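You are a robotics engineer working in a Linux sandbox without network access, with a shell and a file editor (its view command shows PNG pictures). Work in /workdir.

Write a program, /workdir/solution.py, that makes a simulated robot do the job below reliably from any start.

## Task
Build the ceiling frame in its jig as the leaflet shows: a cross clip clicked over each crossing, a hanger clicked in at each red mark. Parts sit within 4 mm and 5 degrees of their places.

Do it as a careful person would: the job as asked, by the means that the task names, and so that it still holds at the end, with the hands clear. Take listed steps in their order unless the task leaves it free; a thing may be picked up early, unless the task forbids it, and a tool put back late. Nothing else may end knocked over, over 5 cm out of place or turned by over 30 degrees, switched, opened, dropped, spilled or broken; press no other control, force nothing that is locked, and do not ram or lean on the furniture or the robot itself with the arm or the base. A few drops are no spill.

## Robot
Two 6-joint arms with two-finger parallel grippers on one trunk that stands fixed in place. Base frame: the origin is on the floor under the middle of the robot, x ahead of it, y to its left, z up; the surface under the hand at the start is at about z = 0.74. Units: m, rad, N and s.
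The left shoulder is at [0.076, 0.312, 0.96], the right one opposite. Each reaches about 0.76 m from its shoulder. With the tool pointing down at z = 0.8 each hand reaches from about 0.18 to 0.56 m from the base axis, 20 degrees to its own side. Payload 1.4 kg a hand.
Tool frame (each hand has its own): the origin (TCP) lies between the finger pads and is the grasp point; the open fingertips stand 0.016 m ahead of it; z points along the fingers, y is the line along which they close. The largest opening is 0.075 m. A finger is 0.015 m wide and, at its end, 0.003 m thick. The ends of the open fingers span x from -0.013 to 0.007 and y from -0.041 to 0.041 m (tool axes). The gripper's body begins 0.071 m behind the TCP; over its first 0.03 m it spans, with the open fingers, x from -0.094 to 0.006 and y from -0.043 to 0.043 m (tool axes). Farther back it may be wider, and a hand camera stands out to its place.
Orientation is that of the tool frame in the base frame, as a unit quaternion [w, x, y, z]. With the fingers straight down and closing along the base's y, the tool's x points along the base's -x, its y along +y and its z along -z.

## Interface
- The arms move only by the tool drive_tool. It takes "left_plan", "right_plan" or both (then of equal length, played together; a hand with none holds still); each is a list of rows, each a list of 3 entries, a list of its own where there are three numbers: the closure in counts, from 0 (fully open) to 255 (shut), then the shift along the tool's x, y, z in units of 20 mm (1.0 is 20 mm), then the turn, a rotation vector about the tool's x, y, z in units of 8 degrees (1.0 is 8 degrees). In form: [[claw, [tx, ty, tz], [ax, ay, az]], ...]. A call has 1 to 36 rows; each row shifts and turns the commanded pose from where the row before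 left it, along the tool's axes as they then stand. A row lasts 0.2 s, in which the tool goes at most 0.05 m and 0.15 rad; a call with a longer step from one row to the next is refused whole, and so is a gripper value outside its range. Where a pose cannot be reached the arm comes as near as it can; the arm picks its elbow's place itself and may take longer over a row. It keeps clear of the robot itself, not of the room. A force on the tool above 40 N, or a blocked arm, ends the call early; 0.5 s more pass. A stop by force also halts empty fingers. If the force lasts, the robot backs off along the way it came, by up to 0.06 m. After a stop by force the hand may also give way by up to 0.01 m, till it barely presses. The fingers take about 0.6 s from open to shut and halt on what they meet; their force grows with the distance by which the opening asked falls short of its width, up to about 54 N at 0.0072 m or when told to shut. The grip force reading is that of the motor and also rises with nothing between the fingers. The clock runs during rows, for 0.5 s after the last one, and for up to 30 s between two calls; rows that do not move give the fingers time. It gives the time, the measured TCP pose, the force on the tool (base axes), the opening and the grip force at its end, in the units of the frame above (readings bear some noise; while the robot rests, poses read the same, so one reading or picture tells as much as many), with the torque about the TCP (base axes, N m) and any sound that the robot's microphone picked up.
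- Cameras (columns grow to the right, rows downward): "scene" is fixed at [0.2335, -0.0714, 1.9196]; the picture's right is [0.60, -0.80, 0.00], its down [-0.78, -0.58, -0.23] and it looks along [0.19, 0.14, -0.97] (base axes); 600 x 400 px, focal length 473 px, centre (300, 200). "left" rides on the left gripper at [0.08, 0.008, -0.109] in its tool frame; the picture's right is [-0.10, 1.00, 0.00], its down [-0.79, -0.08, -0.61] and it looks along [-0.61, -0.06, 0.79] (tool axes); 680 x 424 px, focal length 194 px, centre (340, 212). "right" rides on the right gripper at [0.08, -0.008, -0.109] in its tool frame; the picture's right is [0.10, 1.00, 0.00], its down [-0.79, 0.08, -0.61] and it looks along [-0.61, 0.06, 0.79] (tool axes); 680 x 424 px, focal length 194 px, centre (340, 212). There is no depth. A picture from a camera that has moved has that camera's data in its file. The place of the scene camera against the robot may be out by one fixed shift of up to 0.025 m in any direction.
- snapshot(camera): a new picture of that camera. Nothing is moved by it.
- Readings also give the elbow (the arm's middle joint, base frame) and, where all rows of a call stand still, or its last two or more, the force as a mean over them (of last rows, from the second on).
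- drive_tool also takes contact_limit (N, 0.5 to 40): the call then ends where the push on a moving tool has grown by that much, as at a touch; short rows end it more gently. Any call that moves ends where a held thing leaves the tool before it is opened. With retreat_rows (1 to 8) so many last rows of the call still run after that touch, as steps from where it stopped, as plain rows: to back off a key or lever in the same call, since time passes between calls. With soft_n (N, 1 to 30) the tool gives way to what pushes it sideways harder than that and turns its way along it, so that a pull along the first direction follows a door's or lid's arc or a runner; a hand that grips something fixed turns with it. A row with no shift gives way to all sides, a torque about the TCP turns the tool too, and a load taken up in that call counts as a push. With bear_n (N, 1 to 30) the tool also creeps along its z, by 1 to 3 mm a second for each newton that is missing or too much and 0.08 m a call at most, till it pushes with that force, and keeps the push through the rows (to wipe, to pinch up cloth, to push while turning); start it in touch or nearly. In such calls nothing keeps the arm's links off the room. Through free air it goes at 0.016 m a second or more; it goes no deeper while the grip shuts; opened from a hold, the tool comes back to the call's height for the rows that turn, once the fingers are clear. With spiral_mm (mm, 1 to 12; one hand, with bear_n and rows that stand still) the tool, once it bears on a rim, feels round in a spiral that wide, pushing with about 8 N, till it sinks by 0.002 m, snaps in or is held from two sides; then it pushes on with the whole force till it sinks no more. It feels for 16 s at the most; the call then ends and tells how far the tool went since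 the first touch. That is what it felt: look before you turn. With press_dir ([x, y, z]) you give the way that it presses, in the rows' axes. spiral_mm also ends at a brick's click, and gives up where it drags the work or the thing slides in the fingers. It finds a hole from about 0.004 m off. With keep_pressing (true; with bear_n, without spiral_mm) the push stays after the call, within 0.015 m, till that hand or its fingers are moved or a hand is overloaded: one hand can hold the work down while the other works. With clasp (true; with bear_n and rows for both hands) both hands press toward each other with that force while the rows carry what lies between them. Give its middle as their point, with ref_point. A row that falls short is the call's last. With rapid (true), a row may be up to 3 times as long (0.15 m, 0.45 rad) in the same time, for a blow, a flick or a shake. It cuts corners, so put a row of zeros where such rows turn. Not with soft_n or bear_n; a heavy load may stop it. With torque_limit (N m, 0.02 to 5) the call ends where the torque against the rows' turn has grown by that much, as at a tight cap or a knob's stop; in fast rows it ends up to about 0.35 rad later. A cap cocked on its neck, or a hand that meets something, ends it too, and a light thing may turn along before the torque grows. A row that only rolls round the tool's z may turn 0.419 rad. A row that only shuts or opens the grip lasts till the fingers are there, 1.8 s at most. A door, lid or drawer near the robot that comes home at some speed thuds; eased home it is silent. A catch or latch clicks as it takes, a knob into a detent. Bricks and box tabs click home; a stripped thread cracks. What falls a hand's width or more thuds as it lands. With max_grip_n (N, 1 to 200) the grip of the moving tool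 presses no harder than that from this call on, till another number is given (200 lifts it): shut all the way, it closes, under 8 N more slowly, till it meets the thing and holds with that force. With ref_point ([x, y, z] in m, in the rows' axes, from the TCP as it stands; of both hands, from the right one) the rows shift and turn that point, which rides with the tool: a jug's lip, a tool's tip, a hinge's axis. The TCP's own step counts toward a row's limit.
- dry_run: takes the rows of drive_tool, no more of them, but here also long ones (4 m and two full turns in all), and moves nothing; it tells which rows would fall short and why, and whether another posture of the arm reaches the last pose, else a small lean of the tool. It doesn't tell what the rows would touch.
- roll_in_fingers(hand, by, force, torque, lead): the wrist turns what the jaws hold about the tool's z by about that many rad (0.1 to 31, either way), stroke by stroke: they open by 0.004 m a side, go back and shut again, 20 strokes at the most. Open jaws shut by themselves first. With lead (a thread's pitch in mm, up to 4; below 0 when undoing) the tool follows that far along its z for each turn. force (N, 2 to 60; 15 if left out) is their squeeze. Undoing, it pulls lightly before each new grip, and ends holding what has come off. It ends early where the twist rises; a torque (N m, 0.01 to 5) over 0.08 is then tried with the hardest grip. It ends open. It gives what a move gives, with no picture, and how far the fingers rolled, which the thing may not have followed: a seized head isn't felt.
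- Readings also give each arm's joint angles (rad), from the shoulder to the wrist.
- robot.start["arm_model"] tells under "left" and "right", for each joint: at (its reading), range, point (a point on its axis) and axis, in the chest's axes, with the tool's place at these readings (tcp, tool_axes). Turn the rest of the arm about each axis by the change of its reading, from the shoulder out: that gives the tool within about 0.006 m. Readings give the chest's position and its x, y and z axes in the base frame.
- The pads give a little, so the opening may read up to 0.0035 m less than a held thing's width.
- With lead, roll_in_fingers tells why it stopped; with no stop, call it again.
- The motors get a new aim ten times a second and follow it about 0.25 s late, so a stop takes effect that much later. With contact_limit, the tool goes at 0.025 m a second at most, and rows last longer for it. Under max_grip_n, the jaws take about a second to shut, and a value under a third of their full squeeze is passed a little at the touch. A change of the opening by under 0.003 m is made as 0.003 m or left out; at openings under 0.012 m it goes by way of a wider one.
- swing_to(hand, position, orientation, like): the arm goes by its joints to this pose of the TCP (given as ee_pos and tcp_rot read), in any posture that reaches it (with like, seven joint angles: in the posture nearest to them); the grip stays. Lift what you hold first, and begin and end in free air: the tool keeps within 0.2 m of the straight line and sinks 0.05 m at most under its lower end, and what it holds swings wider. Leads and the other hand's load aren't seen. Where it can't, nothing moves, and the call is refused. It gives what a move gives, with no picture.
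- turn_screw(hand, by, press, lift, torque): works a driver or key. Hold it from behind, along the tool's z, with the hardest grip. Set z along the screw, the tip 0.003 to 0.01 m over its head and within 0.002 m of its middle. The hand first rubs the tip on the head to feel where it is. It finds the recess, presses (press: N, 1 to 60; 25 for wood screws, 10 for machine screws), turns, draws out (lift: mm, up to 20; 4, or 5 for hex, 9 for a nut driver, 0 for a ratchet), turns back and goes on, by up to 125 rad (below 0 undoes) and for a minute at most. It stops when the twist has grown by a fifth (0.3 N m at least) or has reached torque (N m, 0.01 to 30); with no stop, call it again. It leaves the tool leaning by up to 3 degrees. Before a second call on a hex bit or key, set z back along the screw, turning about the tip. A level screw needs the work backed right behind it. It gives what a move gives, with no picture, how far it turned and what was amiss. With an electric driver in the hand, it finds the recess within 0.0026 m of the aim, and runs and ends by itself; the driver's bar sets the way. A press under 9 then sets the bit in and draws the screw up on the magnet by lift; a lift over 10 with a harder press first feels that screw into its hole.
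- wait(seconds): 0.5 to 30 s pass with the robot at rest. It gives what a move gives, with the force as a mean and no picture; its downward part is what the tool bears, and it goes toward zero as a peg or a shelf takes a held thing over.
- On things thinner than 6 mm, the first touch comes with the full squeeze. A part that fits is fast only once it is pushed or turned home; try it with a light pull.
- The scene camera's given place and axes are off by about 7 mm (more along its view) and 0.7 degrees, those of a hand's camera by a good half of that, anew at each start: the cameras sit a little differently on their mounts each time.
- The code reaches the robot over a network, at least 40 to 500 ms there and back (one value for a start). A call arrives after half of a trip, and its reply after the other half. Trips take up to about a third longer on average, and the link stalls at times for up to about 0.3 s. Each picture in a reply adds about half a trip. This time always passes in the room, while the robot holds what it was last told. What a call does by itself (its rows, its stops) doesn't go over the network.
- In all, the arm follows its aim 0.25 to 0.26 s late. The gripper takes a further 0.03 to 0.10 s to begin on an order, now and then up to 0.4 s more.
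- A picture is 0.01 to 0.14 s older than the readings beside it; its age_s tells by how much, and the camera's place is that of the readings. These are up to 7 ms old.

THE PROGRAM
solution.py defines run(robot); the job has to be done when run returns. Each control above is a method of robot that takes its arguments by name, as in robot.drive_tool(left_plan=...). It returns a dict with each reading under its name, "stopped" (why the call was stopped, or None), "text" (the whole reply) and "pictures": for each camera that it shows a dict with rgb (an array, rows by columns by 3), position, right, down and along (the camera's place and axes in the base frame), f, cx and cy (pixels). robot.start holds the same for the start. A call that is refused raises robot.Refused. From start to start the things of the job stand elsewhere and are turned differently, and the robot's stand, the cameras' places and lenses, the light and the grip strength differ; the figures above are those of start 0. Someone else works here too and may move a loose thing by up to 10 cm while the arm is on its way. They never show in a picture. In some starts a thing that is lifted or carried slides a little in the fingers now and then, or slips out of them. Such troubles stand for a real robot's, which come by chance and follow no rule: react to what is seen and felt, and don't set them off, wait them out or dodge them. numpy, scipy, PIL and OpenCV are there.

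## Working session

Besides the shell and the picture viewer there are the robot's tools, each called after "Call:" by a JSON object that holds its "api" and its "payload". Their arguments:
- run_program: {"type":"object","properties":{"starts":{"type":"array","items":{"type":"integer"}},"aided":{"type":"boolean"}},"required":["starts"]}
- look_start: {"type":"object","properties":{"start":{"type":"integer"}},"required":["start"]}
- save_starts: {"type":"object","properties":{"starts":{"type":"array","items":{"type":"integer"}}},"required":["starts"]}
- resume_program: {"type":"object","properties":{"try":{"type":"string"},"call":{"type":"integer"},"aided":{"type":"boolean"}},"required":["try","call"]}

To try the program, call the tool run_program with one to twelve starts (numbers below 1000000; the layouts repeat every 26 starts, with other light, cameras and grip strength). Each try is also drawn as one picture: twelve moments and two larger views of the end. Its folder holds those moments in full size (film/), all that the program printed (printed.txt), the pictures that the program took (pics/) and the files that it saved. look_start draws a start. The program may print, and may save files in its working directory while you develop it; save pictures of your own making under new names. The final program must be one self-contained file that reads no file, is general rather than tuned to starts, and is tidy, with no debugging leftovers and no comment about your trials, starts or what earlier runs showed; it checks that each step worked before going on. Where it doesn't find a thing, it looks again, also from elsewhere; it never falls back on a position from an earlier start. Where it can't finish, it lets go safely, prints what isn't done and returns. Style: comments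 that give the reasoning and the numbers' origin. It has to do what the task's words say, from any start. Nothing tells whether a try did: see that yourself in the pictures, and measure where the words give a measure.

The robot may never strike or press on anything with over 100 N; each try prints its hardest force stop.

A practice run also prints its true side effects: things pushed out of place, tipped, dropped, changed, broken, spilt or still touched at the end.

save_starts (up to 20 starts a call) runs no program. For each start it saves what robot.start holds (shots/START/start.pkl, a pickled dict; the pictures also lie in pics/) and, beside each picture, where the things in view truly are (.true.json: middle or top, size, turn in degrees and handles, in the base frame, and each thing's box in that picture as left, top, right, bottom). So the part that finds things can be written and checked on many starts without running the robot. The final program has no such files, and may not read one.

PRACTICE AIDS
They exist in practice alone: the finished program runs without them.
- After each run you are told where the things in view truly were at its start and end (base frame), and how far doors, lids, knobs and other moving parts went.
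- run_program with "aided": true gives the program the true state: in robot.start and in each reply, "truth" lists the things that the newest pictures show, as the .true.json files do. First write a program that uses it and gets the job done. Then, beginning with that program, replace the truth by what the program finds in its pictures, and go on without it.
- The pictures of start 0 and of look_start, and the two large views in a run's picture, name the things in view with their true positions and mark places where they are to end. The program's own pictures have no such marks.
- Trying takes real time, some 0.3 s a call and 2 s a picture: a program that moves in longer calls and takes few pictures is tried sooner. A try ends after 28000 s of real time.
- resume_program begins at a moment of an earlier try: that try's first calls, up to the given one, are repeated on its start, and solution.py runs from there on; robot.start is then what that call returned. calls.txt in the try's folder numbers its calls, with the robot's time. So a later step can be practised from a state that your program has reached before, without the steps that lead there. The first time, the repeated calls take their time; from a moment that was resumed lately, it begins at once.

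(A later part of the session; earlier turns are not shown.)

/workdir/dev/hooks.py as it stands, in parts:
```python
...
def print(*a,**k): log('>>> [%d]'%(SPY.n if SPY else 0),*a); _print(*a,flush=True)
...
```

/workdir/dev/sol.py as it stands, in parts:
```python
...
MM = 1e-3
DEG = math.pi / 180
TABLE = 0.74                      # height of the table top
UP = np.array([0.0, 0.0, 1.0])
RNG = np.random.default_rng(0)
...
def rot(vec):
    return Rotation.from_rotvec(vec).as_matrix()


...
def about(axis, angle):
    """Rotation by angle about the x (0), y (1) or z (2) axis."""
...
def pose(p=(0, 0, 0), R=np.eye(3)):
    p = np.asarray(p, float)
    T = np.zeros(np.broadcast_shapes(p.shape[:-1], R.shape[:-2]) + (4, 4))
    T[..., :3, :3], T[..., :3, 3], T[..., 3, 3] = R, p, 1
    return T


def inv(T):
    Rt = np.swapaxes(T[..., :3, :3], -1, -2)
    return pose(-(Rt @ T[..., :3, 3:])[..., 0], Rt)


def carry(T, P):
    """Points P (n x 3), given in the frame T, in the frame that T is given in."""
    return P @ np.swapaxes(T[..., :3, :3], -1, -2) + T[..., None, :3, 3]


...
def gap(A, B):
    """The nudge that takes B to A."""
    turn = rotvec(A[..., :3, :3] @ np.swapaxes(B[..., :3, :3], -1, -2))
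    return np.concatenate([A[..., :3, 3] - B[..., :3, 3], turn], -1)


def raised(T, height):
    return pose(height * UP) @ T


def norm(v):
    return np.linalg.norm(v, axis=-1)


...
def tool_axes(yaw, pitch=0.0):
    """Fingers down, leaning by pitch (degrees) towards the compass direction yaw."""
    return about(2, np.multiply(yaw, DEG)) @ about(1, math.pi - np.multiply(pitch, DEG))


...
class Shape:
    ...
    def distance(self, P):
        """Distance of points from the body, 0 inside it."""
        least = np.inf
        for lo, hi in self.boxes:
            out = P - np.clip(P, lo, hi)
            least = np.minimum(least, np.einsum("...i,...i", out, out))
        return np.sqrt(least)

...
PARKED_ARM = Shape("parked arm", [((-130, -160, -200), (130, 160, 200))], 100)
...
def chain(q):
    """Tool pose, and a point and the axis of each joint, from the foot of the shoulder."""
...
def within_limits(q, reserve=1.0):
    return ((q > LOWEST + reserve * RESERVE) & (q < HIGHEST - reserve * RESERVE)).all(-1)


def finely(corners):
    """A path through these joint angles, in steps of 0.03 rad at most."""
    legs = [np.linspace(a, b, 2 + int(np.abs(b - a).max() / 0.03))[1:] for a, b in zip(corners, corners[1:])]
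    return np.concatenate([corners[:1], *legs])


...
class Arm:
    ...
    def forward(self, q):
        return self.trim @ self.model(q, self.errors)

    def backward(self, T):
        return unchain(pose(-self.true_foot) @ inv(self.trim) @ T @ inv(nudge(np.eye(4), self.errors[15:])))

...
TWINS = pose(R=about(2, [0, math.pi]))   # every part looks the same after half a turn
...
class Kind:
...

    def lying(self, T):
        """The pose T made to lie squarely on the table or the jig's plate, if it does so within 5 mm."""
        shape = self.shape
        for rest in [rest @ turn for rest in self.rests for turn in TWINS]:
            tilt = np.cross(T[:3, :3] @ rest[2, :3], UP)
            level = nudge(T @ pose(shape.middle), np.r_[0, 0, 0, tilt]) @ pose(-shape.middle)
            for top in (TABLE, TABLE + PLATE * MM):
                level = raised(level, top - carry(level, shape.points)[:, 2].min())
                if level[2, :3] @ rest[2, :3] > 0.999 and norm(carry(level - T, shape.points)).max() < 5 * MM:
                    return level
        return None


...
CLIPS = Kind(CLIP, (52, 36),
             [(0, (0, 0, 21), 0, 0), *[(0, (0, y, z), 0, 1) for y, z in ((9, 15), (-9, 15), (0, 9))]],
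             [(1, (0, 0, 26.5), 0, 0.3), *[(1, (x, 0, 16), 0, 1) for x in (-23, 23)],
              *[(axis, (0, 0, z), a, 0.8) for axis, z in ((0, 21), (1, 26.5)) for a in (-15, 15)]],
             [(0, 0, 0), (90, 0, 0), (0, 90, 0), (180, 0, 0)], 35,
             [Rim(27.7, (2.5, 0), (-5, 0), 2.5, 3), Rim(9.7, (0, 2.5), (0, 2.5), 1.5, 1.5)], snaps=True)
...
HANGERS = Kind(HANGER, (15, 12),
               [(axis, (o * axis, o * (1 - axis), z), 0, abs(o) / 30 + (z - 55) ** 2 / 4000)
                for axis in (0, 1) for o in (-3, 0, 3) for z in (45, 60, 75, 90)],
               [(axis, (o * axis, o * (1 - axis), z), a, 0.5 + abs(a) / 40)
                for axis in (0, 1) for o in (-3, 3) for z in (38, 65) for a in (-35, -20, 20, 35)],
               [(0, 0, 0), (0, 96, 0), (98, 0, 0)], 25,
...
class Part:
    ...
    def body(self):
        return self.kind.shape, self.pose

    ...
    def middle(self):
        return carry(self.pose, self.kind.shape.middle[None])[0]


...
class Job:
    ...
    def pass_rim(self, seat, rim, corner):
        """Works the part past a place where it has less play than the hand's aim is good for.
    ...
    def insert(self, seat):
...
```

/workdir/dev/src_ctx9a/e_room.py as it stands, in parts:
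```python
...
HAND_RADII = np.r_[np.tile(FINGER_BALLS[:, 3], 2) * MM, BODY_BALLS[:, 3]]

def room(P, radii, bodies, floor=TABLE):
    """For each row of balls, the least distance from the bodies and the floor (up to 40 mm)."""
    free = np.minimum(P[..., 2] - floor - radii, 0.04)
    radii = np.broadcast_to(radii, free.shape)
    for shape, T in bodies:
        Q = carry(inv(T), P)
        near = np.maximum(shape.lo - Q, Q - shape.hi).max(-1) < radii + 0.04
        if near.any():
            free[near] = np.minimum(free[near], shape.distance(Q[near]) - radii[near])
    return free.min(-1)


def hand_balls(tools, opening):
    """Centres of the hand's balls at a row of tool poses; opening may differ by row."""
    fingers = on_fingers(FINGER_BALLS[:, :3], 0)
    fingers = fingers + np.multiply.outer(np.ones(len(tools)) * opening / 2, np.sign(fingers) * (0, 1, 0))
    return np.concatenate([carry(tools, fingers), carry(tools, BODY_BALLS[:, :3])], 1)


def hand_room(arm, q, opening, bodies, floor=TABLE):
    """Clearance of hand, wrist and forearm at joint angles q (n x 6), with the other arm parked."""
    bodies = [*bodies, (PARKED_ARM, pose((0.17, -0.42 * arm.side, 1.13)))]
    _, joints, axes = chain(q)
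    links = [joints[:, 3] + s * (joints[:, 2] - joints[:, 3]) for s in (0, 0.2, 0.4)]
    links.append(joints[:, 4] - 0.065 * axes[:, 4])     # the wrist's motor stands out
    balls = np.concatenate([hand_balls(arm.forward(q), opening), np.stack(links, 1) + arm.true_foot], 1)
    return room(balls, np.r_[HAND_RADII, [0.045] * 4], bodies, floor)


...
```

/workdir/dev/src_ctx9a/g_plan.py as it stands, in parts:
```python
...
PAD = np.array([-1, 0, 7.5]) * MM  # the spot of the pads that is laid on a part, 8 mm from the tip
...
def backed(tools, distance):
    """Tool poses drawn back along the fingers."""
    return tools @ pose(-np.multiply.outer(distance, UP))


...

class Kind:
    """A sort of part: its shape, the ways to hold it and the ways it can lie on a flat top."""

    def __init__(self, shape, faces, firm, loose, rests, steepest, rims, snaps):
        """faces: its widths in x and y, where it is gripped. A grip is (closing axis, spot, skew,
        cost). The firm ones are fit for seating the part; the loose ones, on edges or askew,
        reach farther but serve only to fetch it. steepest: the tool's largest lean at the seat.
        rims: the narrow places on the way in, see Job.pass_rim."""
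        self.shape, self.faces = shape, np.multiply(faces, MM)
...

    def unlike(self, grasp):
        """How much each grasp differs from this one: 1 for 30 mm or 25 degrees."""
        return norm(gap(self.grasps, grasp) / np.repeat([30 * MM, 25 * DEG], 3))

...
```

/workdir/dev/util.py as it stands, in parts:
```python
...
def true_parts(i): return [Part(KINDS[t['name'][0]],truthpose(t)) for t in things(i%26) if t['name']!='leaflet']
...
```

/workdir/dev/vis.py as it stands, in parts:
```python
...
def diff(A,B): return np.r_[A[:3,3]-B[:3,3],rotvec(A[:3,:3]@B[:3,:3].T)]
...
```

```bash
cd /workdir && cat src/f_search.py; sed -n 1,80p dev/hooks.py 2>/dev/null || ls src dev/*.py
```

```text
# ---------------------------------------------------------------------------------------------
# Searching for parts whose place is not known: many poses are tried against several pictures.
# ---------------------------------------------------------------------------------------------

class Ground:
    """A height map of the table and of what is known to lie on it."""
    CELL, CORNER, SIZE = 2 * MM, np.array([0, -1.2]), (600, 1200)

    def __init__(self, bodies):
        self.height = np.full(self.SIZE, TABLE, np.float32)
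        for body in bodies:
            self.add(*body)

    def add(self, shape, T):
        for box in shape.boxes:
            corners = carry(T, np.stack(np.meshgrid(*box.T), -1).reshape(-1, 3))
            outline = cv2.convexHull(self.cells(corners)[:, ::-1].copy())
            top = cv2.fillConvexPoly(np.zeros_like(self.height), outline, corners[:, 2].max())
            self.height = np.maximum(self.height, top)

    def taken(self, shape, T):
        """Whether something else lies where this would lie."""
        P = shape.middle + 0.8 * (shape.points - shape.middle)
        return (self.under(carry(T, P)) > TABLE + MM).mean() > 0.15

    def cells(self, P):
        return np.rint((P[..., :2] - self.CORNER) / self.CELL).astype(np.int32)

    def under(self, P):
        return self.height[tuple(np.moveaxis(np.clip(self.cells(P), 0, np.subtract(self.SIZE, 1)), -1, 0))]

    def drop(self, shape, poses):
        """Lowers each pose until it touches, and lets it tip for as long as its middle sinks."""
        P = shape.points[::max(1, len(shape.points) // 50)] - shape.middle

        def lowered(T):
            Q = carry(T, P)
            return raised(T, (self.under(Q) - Q[..., 2]).max(1)[:, None])

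        poses = lowered(poses @ pose(shape.middle))
        uneven = np.nonzero(np.ptp(self.under(carry(poses, P)), axis=1) > 0)[0]
        for angle in np.repeat([12, 6, 3, 1.5], 3) * DEG if len(uneven) else ():
            tipped = lowered(nudge(poses[uneven], RNG.normal(size=(len(uneven), 6)) * (0, 0, 0, angle, angle, 0)))
            lower = tipped[:, 2, 3] < poses[uneven, 2, 3]
            poses[uneven[lower]] = tipped[lower]
        return poses @ pose(-shape.middle)


def rate_across(pictures, shape, P, D, poses, tolerance):
    """The mean of each pose's two best ratings, among the pictures that show it from near by."""
    middles = carry(poses, shape.middle[None])[:, 0]
    ratings = np.full((len(pictures) + 2, len(poses)), 0.25)
    for rating, pic in zip(ratings, pictures):
        distance = norm(middles - pic.camera[:3, 3])
        near = np.nonzero(distance < 0.45)[0]
        near = near[pic.shows(middles[near], [])]
        # The pictures disagree by some millimetres, and that is the more pixels the nearer a thing is.
        for band, scale in enumerate((2, 1.4, 1)):
            group = near[np.digitize(distance[near], (0.22, 0.32)) == band]
            if len(group):
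                rating[group] = pic.rate(P, D, poses[group], tolerance * scale)
    return np.sort(ratings, 0)[-2:].mean(0)


def propose(pictures, shape, rest, area, ground, tipping, count):
    """The likeliest poses of a shape that lies on this rest, with its middle in the area."""
    centre, half = area
    from_above = ~shape.hides(inv(rest)[:3, 2] * 10, shape.points)
    order = draw(from_above * shape.weights, 70)
    P, D = shape.points[order], shape.directions[order]
    # One pose per 8 x 8 mm, and per turn that moves the part's ends by 10 mm.
    arm = norm((shape.hi - shape.lo) @ np.abs(rest[:2, :3].T)) / 2
    turns = math.pi if abs(rest[2, 2]) > 0.9 else 2 * math.pi
    total = int(np.prod(np.divide(half, 4 * MM)) * turns * max(arm, 0.05) / 0.01)
    poses, ratings = [], []
    for first in range(0, total, 20000):
        u = np.outer(np.arange(first, first + 20000), 1.22074408 ** -np.arange(1.0, 4)) % 1   # an even spread
        T = centre @ pose((2 * u - 1) * (*half, 0), about(2, u[:, 2] * turns)) @ rest
        T = ground.drop(shape, T) if tipping else T[ground.under(T[:, :3, 3]) < TABLE + MM]
        rating = rate_across(pictures, shape, P[:30], D[:30], T, 6)
        best = np.argsort(-rating)[:max(200, 3000 * 20000 // total)]
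        poses.append(T[best])
        ratings.append(rating[best])
    poses, rating = np.concatenate(poses), np.concatenate(ratings)
    scatter = np.array([3 * MM, 3 * MM, tipping * 1.5 * MM, *[tipping * 2 * MM / arm] * 2, 3 * MM / arm])
    for keep, tolerance, size in ((1500, 4, 1), (500, 3, 0.5), (200, 3, 0.3)):
        # Each survivor is replaced by the best of its variants, so that no part crowds out another.
        poses = np.repeat(poses[np.argsort(-rating)[:keep]], 8, 0) @ pose(shape.middle)
        poses = nudge(poses, RNG.normal(size=(len(poses), 6)) * scatter * size) @ pose(-shape.middle)
        rating = rate_across(pictures, shape, P, D, poses, tolerance).reshape(-1, 8)
        poses, rating = poses[rating.argmax(1) + 8 * np.arange(len(rating))], rating.max(1)
        rating[~leading(poses, rating, shape, 3)] = 0
    return [(rating[k], poses[k]) for k in np.argsort(-rating * leading(poses, rating, shape, 1))[:count]]


def leading(poses, rating, shape, count):
    """Marks the poses that have fewer than count better ones close by."""
    middles, axes = carry(poses, shape.middle[None])[:, 0], poses[:, :3, 0]
    close = (cdist(middles, middles) < 12 * MM) & (np.abs(axes @ axes.T) > math.cos(15 * DEG))
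    return (close & (rating > rating[:, None])).sum(1) < count


def verify(pictures, shape, T, bodies, tipping):
    """Fits a proposed pose in the three pictures that show it best, and joins the results."""
    P = carry(T, shape.points[::3])
    worth = [pic.shows(P, [(shape, T), *bodies]).mean() / norm(P.mean(0) - pic.camera[:3, 3]) ** 2 for pic in pictures]
    views = [k for k in np.argsort(worth)[-3:] if worth[k] > max(0.8, 0.25 * max(worth))]
    if not views:
        return Match(T)
    doubt = spread((2.5, 2.5, 0.5 + 2 * tipping), (0.3 + 3 * tipping, 0.3 + 3 * tipping, 3))
    matches = [locate(pictures[k], shape, T, doubt + pictures[k].doubt(T), bodies, tries=300, keep=1) for k in views]
    weights = np.array([worth[k] for k in views])
    score = np.average([m.score for m in matches], weights=weights)
    weights *= [m.score ** 4 + 1e-9 for m in matches]
    return Match(nudge(T, np.average([gap(m.pose, T) for m in matches], 0, weights)), score)


def search(pictures, shape, rests, count, area, bodies, tipping, least):
    """Up to count poses of a shape among the known bodies; with tipping, also on top of them.
    The area is a pose on the table and half its length and width. Real parts score about 0.8,
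    chance about 0.45; none is taken under least."""
    ground, found, doubtful = Ground(bodies), [], []

    def accept(match, score):
        if match.score > score and len(found) < count and (tipping or not ground.taken(shape, match.pose)):
            found.append(match.pose)
            ground.add(shape, match.pose)

    proposals = [p for rest in rests for p in propose(pictures, shape, rest, area, ground, tipping, 40)]
    for rating, T in sorted(proposals, key=lambda p: -p[0]):
        if len(found) < count and len(doubtful) < 25 and (tipping or not ground.taken(shape, T)):
            doubtful.append(verify(pictures, shape, T, bodies + [(shape, S) for S in found], tipping))
            accept(doubtful[-1], 0.85 if tipping else 0.76)
            log(f"   {shape.name} {rating:.2f} {doubtful[-1].score:.2f} {np.round(T[:3, 3], 3)} {T[2, 2]:.1f}")  #DEV
    for match in sorted(doubtful, key=lambda m: -m.score):
        accept(match, least)
    return found


def find_leaflet(pictures, jig):
    """The leaflet stands behind the jig and faces the robot."""
    places = jig @ grid(np.arange(0.2, 0.4, 0.008), np.arange(-0.12, 0.12, 0.008), np.arange(-9, 10, 1.5) * DEG, 0)
    places = places @ LEAFLET_ON_FOOT
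    return places[sum(pic.rate(LEAFLET.points[::3], LEAFLET.directions[::3], places, 4) for pic in pictures).argmax()]
# ================= development hooks =================
import os as _os, sys as _sys, pickle as _pk, time as _time, json as _json, traceback as _tb, resource as _res
np.set_printoptions(precision=2,suppress=True,linewidth=170)
_START=int(_os.getcwd().split('start')[-1].split('_')[0].split('-')[0]) if 'start' in _os.getcwd() else -1
_KINDS={'s':SHORTS,'l':LONGS,'c':CLIPS,'h':HANGERS}
_LOG=open('dev.txt','w'); _print=print
def log(*a): _print(*a,file=_LOG,flush=True)
def print(*a,**k): log('>>> [%d]'%(SPY.n if SPY else 0),*a); _print(*a,flush=True)
class Spy:
    def __init__(s,robot,n0=0):
        s.r=robot; s.start=robot.start; s.n=n0; s.f=open('log.pkl','wb'); s.t0=_time.time(); s.last=robot.start; s.wait_=0; s.truth=None
    def rec(s,*a): _pk.dump(a,s.f); s.f.flush()
    def __getattr__(s,name):
        fn=getattr(s.r,name)
        if name=='Refused': return fn
        def call(**kw):
            t=_time.time(); o=fn(**kw); s.n+=1; s.wait_+=_time.time()-t
            if name!='snapshot': s.last=o
            s.truth=o.get('truth') or s.truth
            s.rec('call',s.n,name,kw,{k:v for k,v in o.items() if k!='pictures'})
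            if name!='snapshot':
                extra=[l for l in o.get('text','').split('\n') if not l.startswith(('t:','left_','right_','chest','left joints','right joints','truth','stops so far'))]
                if extra: log('   [%d]'%s.n,' | '.join(extra)[:250])
            return o
        return call
SPY=None
_look=Arm.look
def _look2(self):
    pic=_look(self); pic.id=SPY.n
    SPY.rec('pic',pic.id,self.hand,cv2.imencode('.png',pic.rgb)[1],pic.tool,pic.mount,pic.opening,self.read_joints); del pic.rgb; return pic
Arm.look=_look2
_locate=locate
def locate(pic,shape,expected,doubt,others=(),*a,**k):
    m=_locate(pic,shape,expected,doubt,others,*a,**k); who=_sys._getframe(1).f_code.co_name
    if SPY and hasattr(pic,'id') and who not in('find_jig','verify','<listcomp>'):
        SPY.rec('fit',pic.id,shape.name,pic.tool,expected,doubt,[(s.name,T) for s,T in others],m.pose,m.score,m.seen,m.odd,who)
        e=gap(m.pose,expected)
        if m.seen: log('      #%d %s %s sc %.2f seen %.2f odd %.1f'%(pic.id,who,shape.name,m.score,m.seen,m.odd),np.round(e[:3]*1000,1),np.round(e[3:]/DEG,1))
    return m
def mark(job,tag):
    st=dict(n=SPY.n,surveys=job.surveys,jig=job.jig,leaflet=job.leaflet,parts=[dict(p.__dict__,kind=p.kind.shape.name[0]) for p in job.parts],grasp=job.grasp,grip=job.grip,arm=job.arms.index(job.arm),
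            held=job.parts.index(job.held) if job.held else None,arms=[{k:v for k,v in a.__dict__.items() if k!='link'} for a in job.arms])
    _pk.dump(st,open('ck%d.pkl'%SPY.n,'wb'))
    log('== call %d t %.0f real %.0f (calls %.0f cpu %.0f, %d MB): %s, seated %d/%d'%(SPY.n,SPY.last['t'],_time.time()-SPY.t0,SPY.wait_,_time.process_time(),_res.getrusage(0).ru_maxrss/1024,tag,sum(p.seat is not None for p in job.parts),len(job.parts)))
    if tag in('surveyed','found again') and SPY.truth:
        try: log('   truth err',[(p.kind.shape.name[0],round(1000*min(norm(np.array(t['centre'])-p.middle) for t in SPY.truth))) for p in job.parts])
        except Exception: pass
def restore(job,path):
    st=_pk.load(open(path,'rb')); job.jig,job.leaflet,job.grasp,job.grip=st['jig'],st['leaflet'],st['grasp'],st['grip']; job.parts=[]; job.surveys=st['surveys']; job.arm=job.arms[st['arm']]
    for d in st['parts']:
        p=Part(_KINDS[d['kind']],d['pose']); p.__dict__.update(d,kind=p.kind); job.parts.append(p)
    job.held=None if st['held'] is None else job.parts[st['held']]
    for a,d in zip(job.arms,st['arms']): a.__dict__.update(d)
    SPY.n=st['n']
_Job=Job; CK=[None]
def Job(robot):
    global SPY
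    SPY=Spy(robot); job=_Job(SPY)
    if CK[0]: restore(job,'/workdir/runs/'+CK[0])
    return job
def status(job,seat,tag):
    a=job.arm; T=a.tool@inv(job.grasp); e=gap(T,seat); F=np.array(a.reading('force')); M=np.array(a.reading('torque'))+np.cross(a.tool[:3,3]-T[:3,3],[0,0,F[2]])
    log('  ',tag,'[%d]'%SPY.n,np.round(e[:3]*1000,1),np.round(e[3:]/DEG,1),'F',F,'M',np.round(M,2),a.opening); return e
_run=run
def run(robot):
    try: _run(robot)
    except BaseException: log(_tb.format_exc()); raise
_drive=Link.drive
def _drive2(self,arguments):
    if SPY and (SPY.n>CAP[0] or _time.time()-SPY.t0>CAP[1]): raise SystemExit('dev cap')
    return _drive(self,arguments)
Link.drive=_drive2; CAP=[1500,6000]
```

```bash
cd /workdir/dev && export OMP_NUM_THREADS=1 OPENBLAS_NUM_THREADS=1 && cat util.py ck.py t_reach2.py | head -90; cat > t_far.py <<'E'
from util import *
rows=[]
for i in range(26):
    for p in true_parts(i):
        s=1 if p.middle[1]>0 else -1
        d=(p.middle-np.array([.06,.3*s,.96]))[:2]; r=norm(d)
        az=math.atan2(d[1],d[0]); ax=p.pose[:3,0] if p.kind is not HANGERS or p.pose[2,2]>.9 else p.pose[:3,2]
        rows.append((r,i,p.kind.shape.name,p.middle[:2].round(3).tolist(),'up %.1f'%p.pose[2,2],'ang to radial %.0f'%((math.atan2(ax[1],ax[0])-az+math.pi)%(2*math.pi)/DEG-180)))
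for r in sorted(rows,reverse=True)[:32]: print('%.3f'%r[0],*r[1:])
E
python t_far.py
```

```text
import sys,pickle,time,json; sys.path.insert(0,'/workdir/dev')
from sol import *
from PIL import Image
np.set_printoptions(precision=2,suppress=True,linewidth=170)
def q2R(q): return Rotation.from_quat([q[1],q[2],q[3],q[0]]).as_matrix()
def overlay(pic,bodies,scale=2,others=None):
    o=cv2.resize(pic.rgb,None,fx=scale,fy=scale,interpolation=cv2.INTER_CUBIC)
    for k,(sh,T) in enumerate(bodies):
        P,D,*_=visible_edges(pic,sh,T,[b for j,b in enumerate(bodies) if j!=k and not isinstance(b[0],Fingers)])
        if len(P)==0: continue
        uv=pic.project(carry(T,P))[0]; q=pic.offsets(carry(T,P),D@T[:3,:3].T,1.0)[2]
        for u,g in zip((uv+.5)*scale-.5,q): cv2.circle(o,(int(u[0]*16),int(u[1]*16)),int(6*scale),(0,255,0) if g>.4 else (255,0,0),-1,cv2.LINE_AA,4)
    return np.ascontiguousarray(o[::-1,::-1])
def sheet(tiles,cols,name='v/a.png'):
    H=max(t.shape[0] for t in tiles);W=max(t.shape[1] for t in tiles)
    M=np.zeros((H*((len(tiles)+cols-1)//cols),W*cols,3),np.uint8)
    for k,t in enumerate(tiles): M[k//cols*H:k//cols*H+t.shape[0],k%cols*W:k%cols*W+t.shape[1]]=t
    Image.fromarray(M).save('/workdir/'+name)
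def label(t,s):
    t=np.ascontiguousarray(t); cv2.putText(t,s,(3,14),0,.45,(0,0,0),3); cv2.putText(t,s,(3,14),0,.45,(255,255,0),1); return t
def things(i):
    th={}
    for c in('scene','left','right'):
        for t in json.load(open(f'/workdir/shots/{i}/pics/000_{c}.true.json'))['things']: th[(t['name'],tuple(t['centre']))]=t
    return list(th.values())
KINDS={'s':SHORTS,'l':LONGS,'g':CLIPS,'c':HANGERS}
def truthpose(t):
    R=about(2,t['yaw']*DEG)
    if t['tilt']>45: R=R@about(1,t['tilt']*DEG)
    return pose(np.array(t['centre'])-R[:,2]*t['size'][2]/2,R)
def true_parts(i): return [Part(KINDS[t['name'][0]],truthpose(t)) for t in things(i%26) if t['name']!='leaflet']
def true_jig(i):
    o=pickle.load(open('/workdir/dev/jigs.pkl','rb')); p=o[i%26,'left'][2][:2,3]*.6+o[i%26,'right'][2][:2,3]*.4
    return pose((round((p[0]-.335)/.05)*.05+.335,round((p[1]-.025)/.05)*.05+.025,TABLE))
def true_leaflet(i):
    t=[t for t in things(i%26) if t['name']=='leaflet'][0]; R=about(2,((t['yaw']+45)%90-45)*DEG)
    return pose((*t['centre'][:2],TABLE),R)@pose((-0.0965,0,0))@LEAFLET_ON_FOOT
def true_leaflet(i): return pickle.load(open('/workdir/dev/leaf.pkl','rb'))[i%26]
from view import *
import sol
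_K={'s':SHORTS,'l':LONGS,'c':CLIPS,'h':HANGERS}
def job_at(run,n=None):
    fs=sorted(glob.glob('/workdir/runs/%s/ck*.pkl'%run),key=lambda f:int(f.split('ck')[-1][:-4]))
    if n is not None: fs=[f for f in fs if int(f.split('ck')[-1][:-4])<=n]
    st=pickle.load(open(fs[-1],'rb')); L=load(run)
    class R: start=[r for r in L if r[0]=='call' and r[2]!='snapshot' and r[1]<=(n or st['n'])][-1][4]
    job=Job(R); job.jig,job.leaflet,job.grasp,job.grip=st['jig'],st['leaflet'],st['grasp'],st['grip']; job.arm=job.arms[st['arm']]
    for d in st['parts']:
        p=Part(_K[d['kind']],d['pose']); p.__dict__.update(d,kind=p.kind); job.parts.append(p)
    job.held=None if st['held'] is None else job.parts[st['held']]
    for a,d in zip(job.arms,st['arms']): a.__dict__.update(d)
    return job,L
from util import *
class R: start=pickle.load(open('/workdir/shots/0/start.pkl','rb'))
a=Arm(Link(R),'left')
rs=np.arange(.4,.85,.002)
for name,z,pt,op in(('pad z21',.761,PAD,.06),('pad z27',.7665,PAD,.044),('tip z29',.769,FINGERTIP,0),('tip z1',.7415,FINGERTIP,0)):
  for roll in(0,45,70,90,115,180):
    s=''
    for pitch in(20,30,40,45,50,55,60,65,70,75):
        T=pose(np.c_[.06+rs,.3+0*rs,z+0*rs],tool_axes(0,pitch)@about(2,roll*DEG))@pose(-pt); q=a.backward(T)
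        ok=(np.abs(q[:,3:5])<1.42).all(1)&(np.abs(q[:,5])<1.95)
        cl=room(hand_balls(T[:1],op),HAND_RADII,[])[0]
        s+=' %d:%s'%(pitch,'%d/%d'%tuple(1000*rs[ok&(q[:,2]>e)].max() for e in(.8,.55)) if cl>0 and (ok&(q[:,2]>.8)).any() else '-')
    print(name,roll,s)
for i in range(26):
    print(i,sorted([(round(min(norm(p.middle[:2]-(.06,y)) for y in(.3,-.3))*1000),p.kind.shape.name[0]) for p in true_parts(i)])[-3:],end='; ')
0.751 10 clip [0.785, -0.103] up 1.0 ang to radial -118
0.708 0 clip [0.734, -0.083] up 1.0 ang to radial 163
0.678 11 clip [0.674, 0.013] up 1.0 ang to radial -56
0.674 6 clip [0.674, -0.021] up 1.0 ang to radial -14
0.663 0 hanger [0.722, -0.264] up -0.1 ang to radial 25
0.661 1 clip [0.668, 0.04] up 1.0 ang to radial 43
0.660 2 clip [0.701, -0.141] up 1.0 ang to radial -67
0.658 21 clip [0.666, -0.043] up 1.0 ang to radial 101
0.656 10 clip [0.657, -0.028] up 1.0 ang to radial 20
0.655 2 clip [0.648, -0.012] up 1.0 ang to radial 53
0.654 1 clip [0.658, -0.035] up 1.0 ang to radial -151
0.651 16 clip [0.674, 0.085] up 1.0 ang to radial -10
0.650 21 clip [0.702, -0.198] up 1.0 ang to radial 101
0.649 10 clip [0.655, 0.04] up 1.0 ang to radial -164
0.649 5 clip [0.646, -0.022] up 1.0 ang to radial -10
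0.648 5 clip [0.681, -0.114] up 1.0 ang to radial -113
0.646 8 clip [0.665, -0.073] up 1.0 ang to radial 113
0.645 0 clip [0.636, -0.009] up 1.0 ang to radial -24
0.644 20 clip [0.63, 0.0] up 1.0 ang to radial 101
0.644 16 clip [0.633, 0.007] up 1.0 ang to radial -69
0.643 8 clip [0.649, 0.041] up 1.0 ang to radial -42
0.643 21 clip [0.668, 0.09] up 1.0 ang to radial -71
0.639 11 clip [0.669, -0.107] up 1.0 ang to radial 151
0.638 5 clip [0.66, 0.082] up 1.0 ang to radial -177
0.634 1 clip [0.671, -0.132] up 1.0 ang to radial -56
0.633 6 short channel [0.605, 0.622] up 1.0 ang to radial 85
0.629 8 clip [0.666, 0.132] up 1.0 ang to radial 127
0.627 11 clip [0.687, 0.293] up 1.0 ang to radial 136
0.627 16 clip [0.64, -0.062] up 1.0 ang to radial -39
0.626 1 hanger [0.681, -0.377] up -0.1 ang to radial 136
0.625 2 clip [0.67, 0.162] up 1.0 ang to radial 180
0.624 13 hanger [0.678, -0.389] up -0.1 ang to radial 107
```

```bash
cd /workdir/dev && export OMP_NUM_THREADS=1 OPENBLAS_NUM_THREADS=1 && python t_reach2.py | head -24; python t_rake.py 018 | head -40
```

```text
pad z21 0  20:558/572 30:600/614 40:642/656 45:660/674 50:678/692 55:694/706 60:- 65:- 70:- 75:-
pad z21 45  20:568/582 30:610/624 40:- 45:- 50:- 55:- 60:- 65:- 70:- 75:-
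pad z21 70  20:582/596 30:- 40:- 45:- 50:- 55:- 60:- 65:- 70:- 75:-
pad z21 90  20:596/610 30:- 40:- 45:- 50:- 55:- 60:- 65:- 70:- 75:-
pad z21 115  20:614/628 30:- 40:- 45:- 50:- 55:- 60:- 65:- 70:- 75:-
pad z21 180  20:- 30:- 40:- 45:- 50:- 55:- 60:- 65:- 70:- 75:-
pad z27 0  20:556/570 30:600/614 40:640/654 45:660/674 50:678/692 55:694/708 60:708/722 65:- 70:- 75:-
pad z27 45  20:568/582 30:610/624 40:650/664 45:668/682 50:684/698 55:700/714 60:712/726 65:722/736 70:- 75:-
pad z27 70  20:582/596 30:624/638 40:662/676 45:678/692 50:694/708 55:706/720 60:718/732 65:726/740 70:732/746 75:-
pad z27 90  20:596/610 30:636/650 40:672/686 45:688/702 50:702/716 55:714/728 60:724/738 65:730/744 70:734/748 75:-
pad z27 115  20:614/628 30:654/668 40:646/646 45:616/616 50:582/582 55:- 60:- 65:- 70:- 75:-
pad z27 180  20:- 30:- 40:- 45:- 50:- 55:- 60:- 65:- 70:- 75:-
tip z29 0  20:558/572 30:602/616 40:644/658 45:664/678 50:682/696 55:700/714 60:714/728 65:- 70:- 75:-
tip z29 45  20:568/582 30:614/628 40:654/668 45:674/686 50:690/704 55:706/720 60:718/732 65:730/744 70:- 75:-
tip z29 70  20:584/598 30:626/640 40:666/680 45:684/698 50:700/714 55:714/728 60:726/740 65:734/748 70:740/754 75:744/758
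tip z29 90  20:598/612 30:640/654 40:678/692 45:694/708 50:708/722 55:720/734 60:730/744 65:738/752 70:742/758 75:-
tip z29 115  20:616/630 30:658/672 40:664/664 45:634/634 50:598/598 55:558/558 60:514/514 65:- 70:- 75:-
tip z29 180  20:- 30:- 40:- 45:- 50:- 55:- 60:- 65:- 70:- 75:-
tip z1 0  20:560/574 30:604/618 40:646/660 45:- 50:- 55:- 60:- 65:- 70:- 75:-
tip z1 45  20:572/586 30:614/628 40:- 45:- 50:- 55:- 60:- 65:- 70:- 75:-
tip z1 70  20:586/600 30:628/642 40:- 45:- 50:- 55:- 60:- 65:- 70:- 75:-
tip z1 90  20:600/614 30:642/656 40:- 45:- 50:- 55:- 60:- 65:- 70:- 75:-
tip z1 115  20:618/632 30:- 40:- 45:- 50:- 55:- 60:- 65:- 70:- 75:-
tip z1 180  20:- 30:- 40:- 45:- 50:- 55:- 60:- 65:- 70:- 75:-
018_start27 361 clip left [0.66 0.04 0.75] 40 [-0.05 0.13 0. ] up[0 0 1] yaw 18 -> [-8 21] up[0 1 0] yaw -157
018_start27 376 clip left [0.65 0.06 0.76] 29 [-0.04 0.11 0. ] up[0 1 0] yaw -157 -> [0 0] up[0 1 0] yaw -158
018_start27 390 clip left [0.65 0.06 0.76] 29 [-0.04 0.11 0. ] up[0 1 0] yaw -158 -> [0 1] up[0 1 0] yaw -156
018_start27 405 clip left [0.65 0.06 0.76] 29 [-0.04 0.11 0. ] up[0 1 0] yaw -156 -> [ 1 -2] up[0 1 0] yaw -156
018_start27 419 clip left [0.65 0.06 0.76] 29 [-0.04 0.11 0. ] up[0 1 0] yaw -156 -> [-10  26] up[ 0  0 -1] yaw 24
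018_start27 433 clip left [0.64 0.08 0.75] 29 [-0.03 0.16 0. ] up[ 0  0 -1] yaw 24 -> [-35 149] up[ 0  0 -1] yaw 20
018_start31 574 clip left [0.65 0.16 0.76] 20 [-0.05 0.15 0. ] up[0 1 0] yaw 146 -> [-25  61] up[ 0  0 -1] yaw 161
018_start31 591 clip left [0.62 0.22 0.75] 10 [-0.16 0.03 0. ] up[ 0  0 -1] yaw 161 -> [-156   27] up[ 0  0 -1] yaw 163
018_start31 664 clip left [ 0.7 -0.02 0.75] 50.0 [-0.07 0.12 0. ] up[0 0 1] yaw 49 -> [-76 165] up[ 0  0 -1] yaw 165
018_start31 740 clip left [ 0.69 -0.01 0.76] 40 [-0.06 0.08 0. ] up[0 1 0] yaw -136 -> [-66 154] up[ 0  0 -1] yaw 163
018_start32 90 short channel left [0.62 0.62 0.75] 40 [-0.14 -0.08 0. ] up[0 0 1] yaw 114 -> [-145  -82] up[0 0 1] yaw 113
018_start32 336 clip right [ 0.68 -0.02 0.75] 40 [-0.1 -0.12 0. ] up[0 0 1] yaw 7 -> [ -94 -111] up[0 0 1] yaw 9
018_start36 484 clip right [ 0.77 -0.15 0.75] 70.0 [-0.16 -0.03 0. ] up[0 0 1] yaw 72 -> [-24   6] up[0 1 0] yaw -99
018_start36 500 clip right [ 0.74 -0.14 0.76] 59 [-0.16 -0.03 0. ] up[0 1 0] yaw -99 -> [1 1] up[ 0  0 -1] yaw 83
018_start36 527 clip right [ 0.74 -0.14 0.75] 59 [-0.16 -0.03 0. ] up[ 0  0 -1] yaw 83 -> [-28   0] up[ 0  0 -1] yaw 92
018_start36 543 clip right [ 0.71 -0.14 0.75] 59 [-0.16 -0.03 0. ] up[ 0  0 -1] yaw 92 -> [ 0 -1] up[ 0  0 -1] yaw 92
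018_start36 571 clip right [ 0.71 -0.14 0.75] 59 [-0.16 -0.03 0. ] up[ 0  0 -1] yaw 92 -> [2 1] up[ 0  0 -1] yaw 93
018_start36 599 clip right [ 0.72 -0.14 0.75] 59 [-0.16 -0.03 0. ] up[ 0  0 -1] yaw 93 -> [3 1] up[ 0  0 -1] yaw 95
018_start36 627 clip right [ 0.72 -0.14 0.75] 59 [-0.16 -0.03 0. ] up[ 0  0 -1] yaw 95 -> [3 2] up[ 0  0 -1] yaw 95
018_start46 335 clip left [ 0.62 -0.03 0.75] 29 [0.  0.16 0. ] up[0 0 1] yaw 127 -> [  3 154] up[0 0 1] yaw 127
018_start47 368 clip left [0.66 0.1 0.75] 29 [-0.05 0.15 0. ] up[0 0 1] yaw 90 -> [-45 134] up[0 0 1] yaw 91
```

```bash
cd /workdir && python - <<'E'
import re
p='src/e_room.py'; s=open(p).read()
a=s.index('def room(P'); b=s.index('def hand_balls')
s=s[:a]+'''def rooms(P, radii, bodies, floor=TABLE):
    """For each row of balls, the least distance from the floor and from each body (up to 40 mm)."""
    radii = np.broadcast_to(radii, P.shape[:-1])
    least = [(P[..., 2] - floor - radii).min(-1)]
    for shape, T in bodies:
        Q = carry(inv(T), P)
        near = np.maximum(shape.lo - Q, Q - shape.hi).max(-1) < radii + 0.04
        free = np.ones(near.shape)
        if near.any():
            free[near] = shape.distance(Q[near]) - radii[near]
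        least.append(free.min(-1))
    return np.minimum(np.stack(least, -1), 0.04)


def room(P, radii, bodies, floor=TABLE):
    return rooms(P, radii, bodies, floor).min(-1)


'''+s[b:]
a=s.index('def hand_room'); 
s=s[:a]+'''def arm_balls(arm, q, opening):
    """Centres and radii of the balls of hand, wrist and forearm at joint angles q (n x 6)."""
    _, joints, axes = chain(q)
    links = [joints[:, 3] + s * (joints[:, 2] - joints[:, 3]) for s in (0, 0.2, 0.4)]
    links.append(joints[:, 4] - 0.065 * axes[:, 4])     # the wrist's motor stands out
    centres = np.concatenate([hand_balls(arm.forward(q), opening), np.stack(links, 1) + arm.true_foot], 1)
    return centres, np.r_[HAND_RADII, [0.045] * 4]


def parked_beside(arm):
    """The other arm, as a body."""
    return PARKED_ARM, pose((0.17, -0.42 * arm.side, 1.13))


def hand_room(arm, q, opening, bodies):
    return room(*arm_balls(arm, q, opening), [*bodies, parked_beside(arm)])


def find_route(arm, goal, bodies, load=None):
    """A path of joint angles to the goal angles that keeps 30 mm clear if it can, and at least 8.
    Towards its ends it may near each body as much as these ends do.

    load holds the points of a carried part, in the tool frame. The lowest route is preferred,
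    so that a part that slips has not far to fall."""
    bodies = [*bodies, parked_beside(arm)]
    floor = TABLE + 0.015         # so that it also passes over parts that someone has moved

    def clearance(q):
        free = rooms(*arm_balls(arm, q, arm.opening), bodies, floor)
        return free if load is None else np.c_[free, rooms(carry(arm.forward(q), load), 0, bodies, floor)]

    def lifted(q, height):
        T = arm.forward(q)
        above = arm.backward(raised(T, height))
        if within_limits(above, 0.5):
            return above
        return q - np.eye(6)[1] * height / max(0.3, norm(T[:2, 3] - arm.foot[:2]))

    start = arm.joints
    ends = clearance(np.array([start, goal])) - 2 * MM
    heights = sorted(((a, b) for a in (0, 0.03, 0.06, 0.1, 0.15) for b in (0, 0.03, 0.06, 0.1, 0.15)), key=sum)
    plain = [[lifted(start, a), lifted(goal, b)] for a, b in heights]
    detours = [[lifted(start, RNG.uniform(0, 0.15)),
                lifted((start + goal) / 2, 0.12) + RNG.normal(size=6) * (0.1 + k / 300),
                lifted(goal, RNG.uniform(0, 0.15))] for k in range(150)]
    for margin, options in ((0.03, plain), (0.018, plain + detours), (0.008, plain + detours)):
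        for vias in options:
            path = finely(np.array([start, *vias, goal]))
            sideways = norm(np.diff(carry(arm.forward(path), np.zeros((1, 3)) if load is None else load), axis=0))
            way = np.r_[0, np.cumsum(sideways.max(1))][:, None]
            need = np.minimum(ends[0] + 5 * margin * way, ends[1] + 5 * margin * (way[-1] - way))
            need = np.minimum(need, margin)
            if within_limits(np.array(vias), -0.5).all() and all(
                    (clearance(path[::k]) >= need[::k]).all() for k in (5, 1)):
                return path
    return None
'''
s=s.replace("sideways = norm(","steps = norm(").replace("np.cumsum(sideways.max(1))","np.cumsum(steps.max(1))")
open(p,'w').write(s)
E
grep -n "hand_room\|floor" src/*.py | grep -v "^src/e_room" | cut -c1-170; cd dev; python view.py 2>&1 | tail -3; ls /workdir/runs | tail -12
```

```text
src/b_models.py:85:    """C profile, 47 x 18, along x, open side up. The origin is under the middle of its floor.
src/b_models.py:94:    # The tabs on the floor beside each red mark, and the ends of the marks on the lips.
src/g_plan.py:47:        keep = (room(hand, HAND_RADII, own, floor=-1) > 1.5 * MM) & (over_table > 1.5 * MM).any(0)
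src/g_plan.py:52:        touch = [room(hand_balls(backed(self.grasps, way), 0), HAND_RADII, own, floor=-1) < 2 * MM for way in ways]
src/g_plan.py:112:# It goes in between the lips first, and then between the two tabs on the channel's floor.
src/g_plan.py:160:            free = hand_room(arm, q, widths[ok] + 8 * MM, bodies)
src/g_plan.py:205:        free = room(P, 0, [(RAILS if shape is JIG else shape, T) for shape, T in self.bodies], floor=-1)
src/g_plan.py:288:    # The tips go on top of its broadest piece: a channel's floor, a clip's back, a hanger's foot.
src/g_plan.py:294:        clear = room(hand_balls(raised(tools, 3 * MM), 0), HAND_RADII, [part.body], floor=-1) > 0
src/g_plan.py:299:    free = np.min([room(P + share * pulls[:, None], 0, bodies, floor=-1) for share in np.linspace(0.25, 1, 7)], 0)
src/h_job.py:178:            if within_limits(q, 0).all() and hand_room(arm, q, arm.opening, self.bodies())[0] > 0.01:
src/h_job.py:232:        return openings[np.argmax(np.round(hand_room(self.arm, q, openings, self.bodies()) / MM))]
src/h_job.py:311:        free = np.minimum(hand_room(arm, arm.backward(tools), arm.opening, bodies), room(load, 0, bodies))
src/h_job.py:362:            if not within_limits(q, 0.2).all() or hand_room(arm, q, arm.opening, self.bodies(part))[0] < -2 * MM:
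    L=load(sys.argv[1]); tiles=[]; A=sys.argv[2:]; cols=1 if len(A)==1 else 2 if len(A)<=6 else 3; W=1500//cols if cols==1 else 1800//cols
           ~~~~~~~~^^^
IndexError: list index out of range
017_start8
017_start9
018_start27
018_start28
018_start31
018_start32
018_start36
018_start45
018_start46
018_start47
018_start50
018_start51
```

```bash
cd /workdir && python - <<'E'
p='src/e_room.py'; s=open(p).read()
s=s.replace("for margin, options in ((0.03, plain), (0.018, plain + detours), (0.008, plain + detours)):","for margin, options in [(0.03, plain), *[(margin, plain + detours) for margin in (0.018, 0.008, 0.002)]]:")
s=s.replace("that keeps 30 mm clear if it can, and at least 8.\n","that keeps 30 mm clear, or as much as it can.\n")
open(p,'w').write(s)

p='src/g_plan.py'; s=open(p).read()
a=s.index('class Kind:'); b=s.index('    def unlike(self')
s=s[:a]+'''def grips_around(axis, spot, cost, askew=0):
    """Grips across an axis at a spot (mm), from all round it; askew turns them about the part's z.
    A grip is the tool's axes and the pads' spot in the part's frame, and a cost."""
    return [(about(2, askew * DEG) @ about(axis, turn * DEG) @ tool_axes(yaw), spot, cost)
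            for yaw in ((90, -90), (0, 180))[axis] for turn in np.arange(0, 360, 15 if askew else 7.5)]


def grips_from_afar(size, uprights):
    """Grips for a block of this size (mm, standing on z = 0) that lies at the end of the arm's
    reach, with one of the given axes up. There the hand must lean far and point away from its
    shoulder, so it takes the block askew, near the top, with the tips 8 mm past the near corners."""
    grips = []
    for up in uprights:
        for ahead in [sign * axis for axis in np.eye(3) for sign in (-1, 1) if not axis @ up]:
            frame = np.c_[ahead, np.cross(up, ahead), up]
            length, width, height = size @ np.abs(frame)
            for askew in np.array([-42, -28, -14, 0, 14, 28, 42]) * DEG:
                corner = (length * math.cos(askew) - width * abs(math.sin(askew))) / 2
                axes = frame @ about(2, askew)
                spot = UP * size[2] / 2 + axes @ (min(1 - corner, 0), 0, height / 2 - 2.5)
                grips += [(axes @ tool_axes(0, pitch), spot, 1 + abs(askew))
                          for pitch in (35, 45, 53, 60) if corner > 0]
    return grips


class Kind:
    """A sort of part: its shape, the ways to hold it and the ways it can lie on a flat top."""

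    def __init__(self, shape, faces, firm, loose, rests, steepest, rims, snaps):
        """faces: the pairs of faces that it is gripped by, as axis, width and middle (mm). The firm
        grips are fit for seating the part; the loose ones, on edges or askew, serve only to fetch
        it. steepest: the tool's largest lean at the seat. rims: see Job.pass_rim."""
        self.shape, self.steepest, self.rims, self.snaps = shape, steepest * DEG, rims, snaps
        self.faces = [(axis, width * MM, middle * MM) for axis, width, middle in faces]
        self.rests = []
        for turn in np.multiply(rests, DEG):
            T = pose(-rot(turn) @ shape.middle, rot(turn))
            self.rests.append(raised(T, -carry(T, shape.points)[:, 2].min()))
        R, spots, costs = map(np.array, zip(*firm, *loose))
        grasps, firm = pose(spots * MM - R @ PAD, R), np.arange(len(R)) < len(firm)   # tool in part frame
        own = [(shape, np.eye(4))]
        # The widest opening at which the fingers touch the part; the hand comes 8 mm wider than that.
        openings = np.arange(0, 72) * MM
        touch = [room(hand_balls(grasps, opening), HAND_RADII, own, floor=-1) < 0 for opening in openings]
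        widths = (openings[:, None] * touch).max(0) + 2 * MM
        over_table = np.array([room(hand_balls(raised(rest, TABLE) @ grasps, widths + 8 * MM), HAND_RADII, [])
                               for rest in self.rests]) > 1.5 * MM
        keep = over_table.any(0) & (widths < 67 * MM)
        self.grasps, self.widths, self.costs, self.firm = grasps[keep], widths[keep], costs[keep], firm[keep]
        self.on_rest = over_table[:, keep]
        # How far the hand must draw back until even the shut fingers would be clear of the part.
        ways = np.arange(10, 100, 5) * MM
        touch = [room(hand_balls(backed(self.grasps, way), 0), HAND_RADII, own, floor=-1) < 2 * MM for way in ways]
        self.depths = (ways[:, None] * touch).max(0) + 5 * MM

'''+s[b:]
open(p,'w').write(s)
E
cp -r src /tmp/src_try; sed -n '/def finger_balls/,/^FINGER_BALLS/p' src/e_room.py | head -3
```

```text
def finger_balls():
    """(x, y, z, radius) in mm, row by row up the finger; higher balls include a margin."""
    balls = []
```

```bash
cd /workdir && python - <<'E'
p='src/g_plan.py'; s=open(p).read()
a=s.index('def grips_around'); b=s.index('    def lying(self')
s=s[:a]+'''def grips_around(size, axis, spot, cost, askew=0):
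    """Grips across the x or y axis of a piece of this size, from all round a spot (mm); askew
    turns them about z. A grip is the tool's axes, the pads' spot, the width and a cost."""
    width = size[axis] * math.cos(askew * DEG) + min(size[1 - axis], 25) * abs(math.sin(askew * DEG))
    return [(about(2, askew * DEG) @ about(axis, turn * DEG) @ tool_axes(yaw), spot, width, cost)
            for yaw in ((90, -90), (0, 180))[axis] for turn in np.arange(0, 360, 15 if askew else 7.5)]


def grips_from_afar(size, uprights):
    """Grips for a block of this size (mm, from z = 0 up) that lies at the end of the arm's reach,
    with one of the given axes up. There the hand must lean far and point away from its shoulder,
    so it takes the block askew and near the top, with the tips 8 mm past the near corners."""
    grips = []
    for up, ahead in [(up, ahead) for up in uprights for ahead in SIDES if not up @ ahead]:
        frame = np.c_[ahead, np.cross(up, ahead), up]
        length, width, height = size @ np.abs(frame)
        for askew in np.array([-42, -28, -14, 0, 14, 28, 42]) * DEG:
            axes, cos, sin = frame @ about(2, askew), math.cos(askew), abs(math.sin(askew))
            corner = (length * cos - width * sin) / 2
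            spot = UP * size[2] / 2 + axes @ (1 - corner, 0, height / 2 - 2.5)
            grips += [(axes @ tool_axes(0, pitch), spot, width * cos + length * sin, 1 + 2 * sin)
                      for pitch in (35, 45, 53, 60) if corner > 0]
    return grips


class Kind:
    """A sort of part: its shape, the ways to hold it and the ways it can lie on a flat top."""

    def __init__(self, shape, faces, firm, loose, rests, steepest, rims, snaps):
        """faces: the pairs of faces that it is gripped by, as axis, width and middle (mm). The firm
        grips are fit for seating the part; the loose ones, on edges or askew, serve only to fetch
        it. steepest: the tool's largest lean at the seat. rims: see Job.pass_rim."""
        self.shape, self.steepest, self.rims, self.snaps = shape, steepest * DEG, rims, snaps
        self.faces = [(axis, width * MM, middle * MM) for axis, width, middle in faces]
        self.rests = []
        for turn in np.multiply(rests, DEG):
            T = pose(-rot(turn) @ shape.middle, rot(turn))
            self.rests.append(raised(T, -carry(T, shape.points)[:, 2].min()))
        R, spots, widths, costs = map(np.array, zip(*firm, *loose))
        grasps, widths = pose(spots * MM - R @ PAD, R), widths * MM             # tool in part frame
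        own = [(shape, np.eye(4))]
        hand = hand_balls(grasps, widths + 8 * MM)
        over_table = np.array([np.max([room(carry(raised(rest @ turn, TABLE), hand), HAND_RADII, [])
                                       for turn in TWINS], 0) for rest in self.rests]) > 1.5 * MM
        keep = (room(hand, HAND_RADII, own, floor=-1) > 1.5 * MM) & over_table.any(0)
        self.grasps, self.widths, self.costs = grasps[keep], widths[keep], costs[keep]
        self.firm = (np.arange(len(grasps)) < len(firm))[keep]
        # How far the hand must draw back until even the shut fingers would be clear of the part.
        ways = np.arange(10, 100, 5) * MM
        touch = [room(hand_balls(backed(self.grasps, way), 0), HAND_RADII, own, floor=-1) < 2 * MM for way in ways]
        self.depths = (ways[:, None] * touch).max(0) + 5 * MM
        self.on_rest = np.array([room(carry(raised(rest, TABLE), hand[keep]), HAND_RADII, []) > 1.5 * MM
                                 for rest in self.rests])

    def unlike(self, grasp):
        """How much each grasp differs from this one: 1 for 30 mm or 25 degrees."""
        return norm(gap(self.grasps, grasp) / np.repeat([30 * MM, 25 * DEG], 3))

    def squared(self, grasp, opening):
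        """The pads draw a part square and into their middle. The opening, which reads 0.8 mm
        small, shows whether they have, and which faces they hold."""
        axis, width, middle = min(self.faces, key=lambda face: abs(face[1] - 0.8 * MM - opening))
        if abs(width - 0.8 * MM - opening) > max(1.3 * MM, 0.06 * width) or abs(grasp[axis, 1]) < 0.5:
            return grasp
        turn = np.cross(grasp[:3, 1], np.eye(3)[axis] * math.copysign(1, grasp[axis, 1]))
        R = rot(turn / np.sinc(math.asin(min(1, norm(turn))) / math.pi)) @ grasp[:3, :3]
        spot = carry(grasp, PAD[None])[0]
        spot[axis] = middle
        return pose(spot - R @ PAD, R)

'''+s[b:]
open(p,'w').write(s)
E
cd dev; python - <<'E'
import sys; sys.path.insert(0,'.')
from sol import *
for k in (CLIPS,HANGERS):
    print(k.shape.name,len(k.grasps),k.firm.sum(),k.on_rest.sum(1))
    # are the grasps symmetric under the twin?
    tw=TWINS[1]@k.grasps
    d=np.array([k.unlike(g).min() for g in tw]); print((d>0.01).sum())
    for r in k.rests: print(r[2,:3].round(2))
E
```

```text
clip 465 230 [214  90  66 132]
119
[0. 0. 1.]
[0. 1. 0.]
[-1.  0.  0.]
[ 0.  0. -1.]
hanger 1787 1173 [1504  201  207]
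283
[0. 0. 1.]
[-0.99  0.   -0.1 ]
[ 0.    0.99 -0.14]
```

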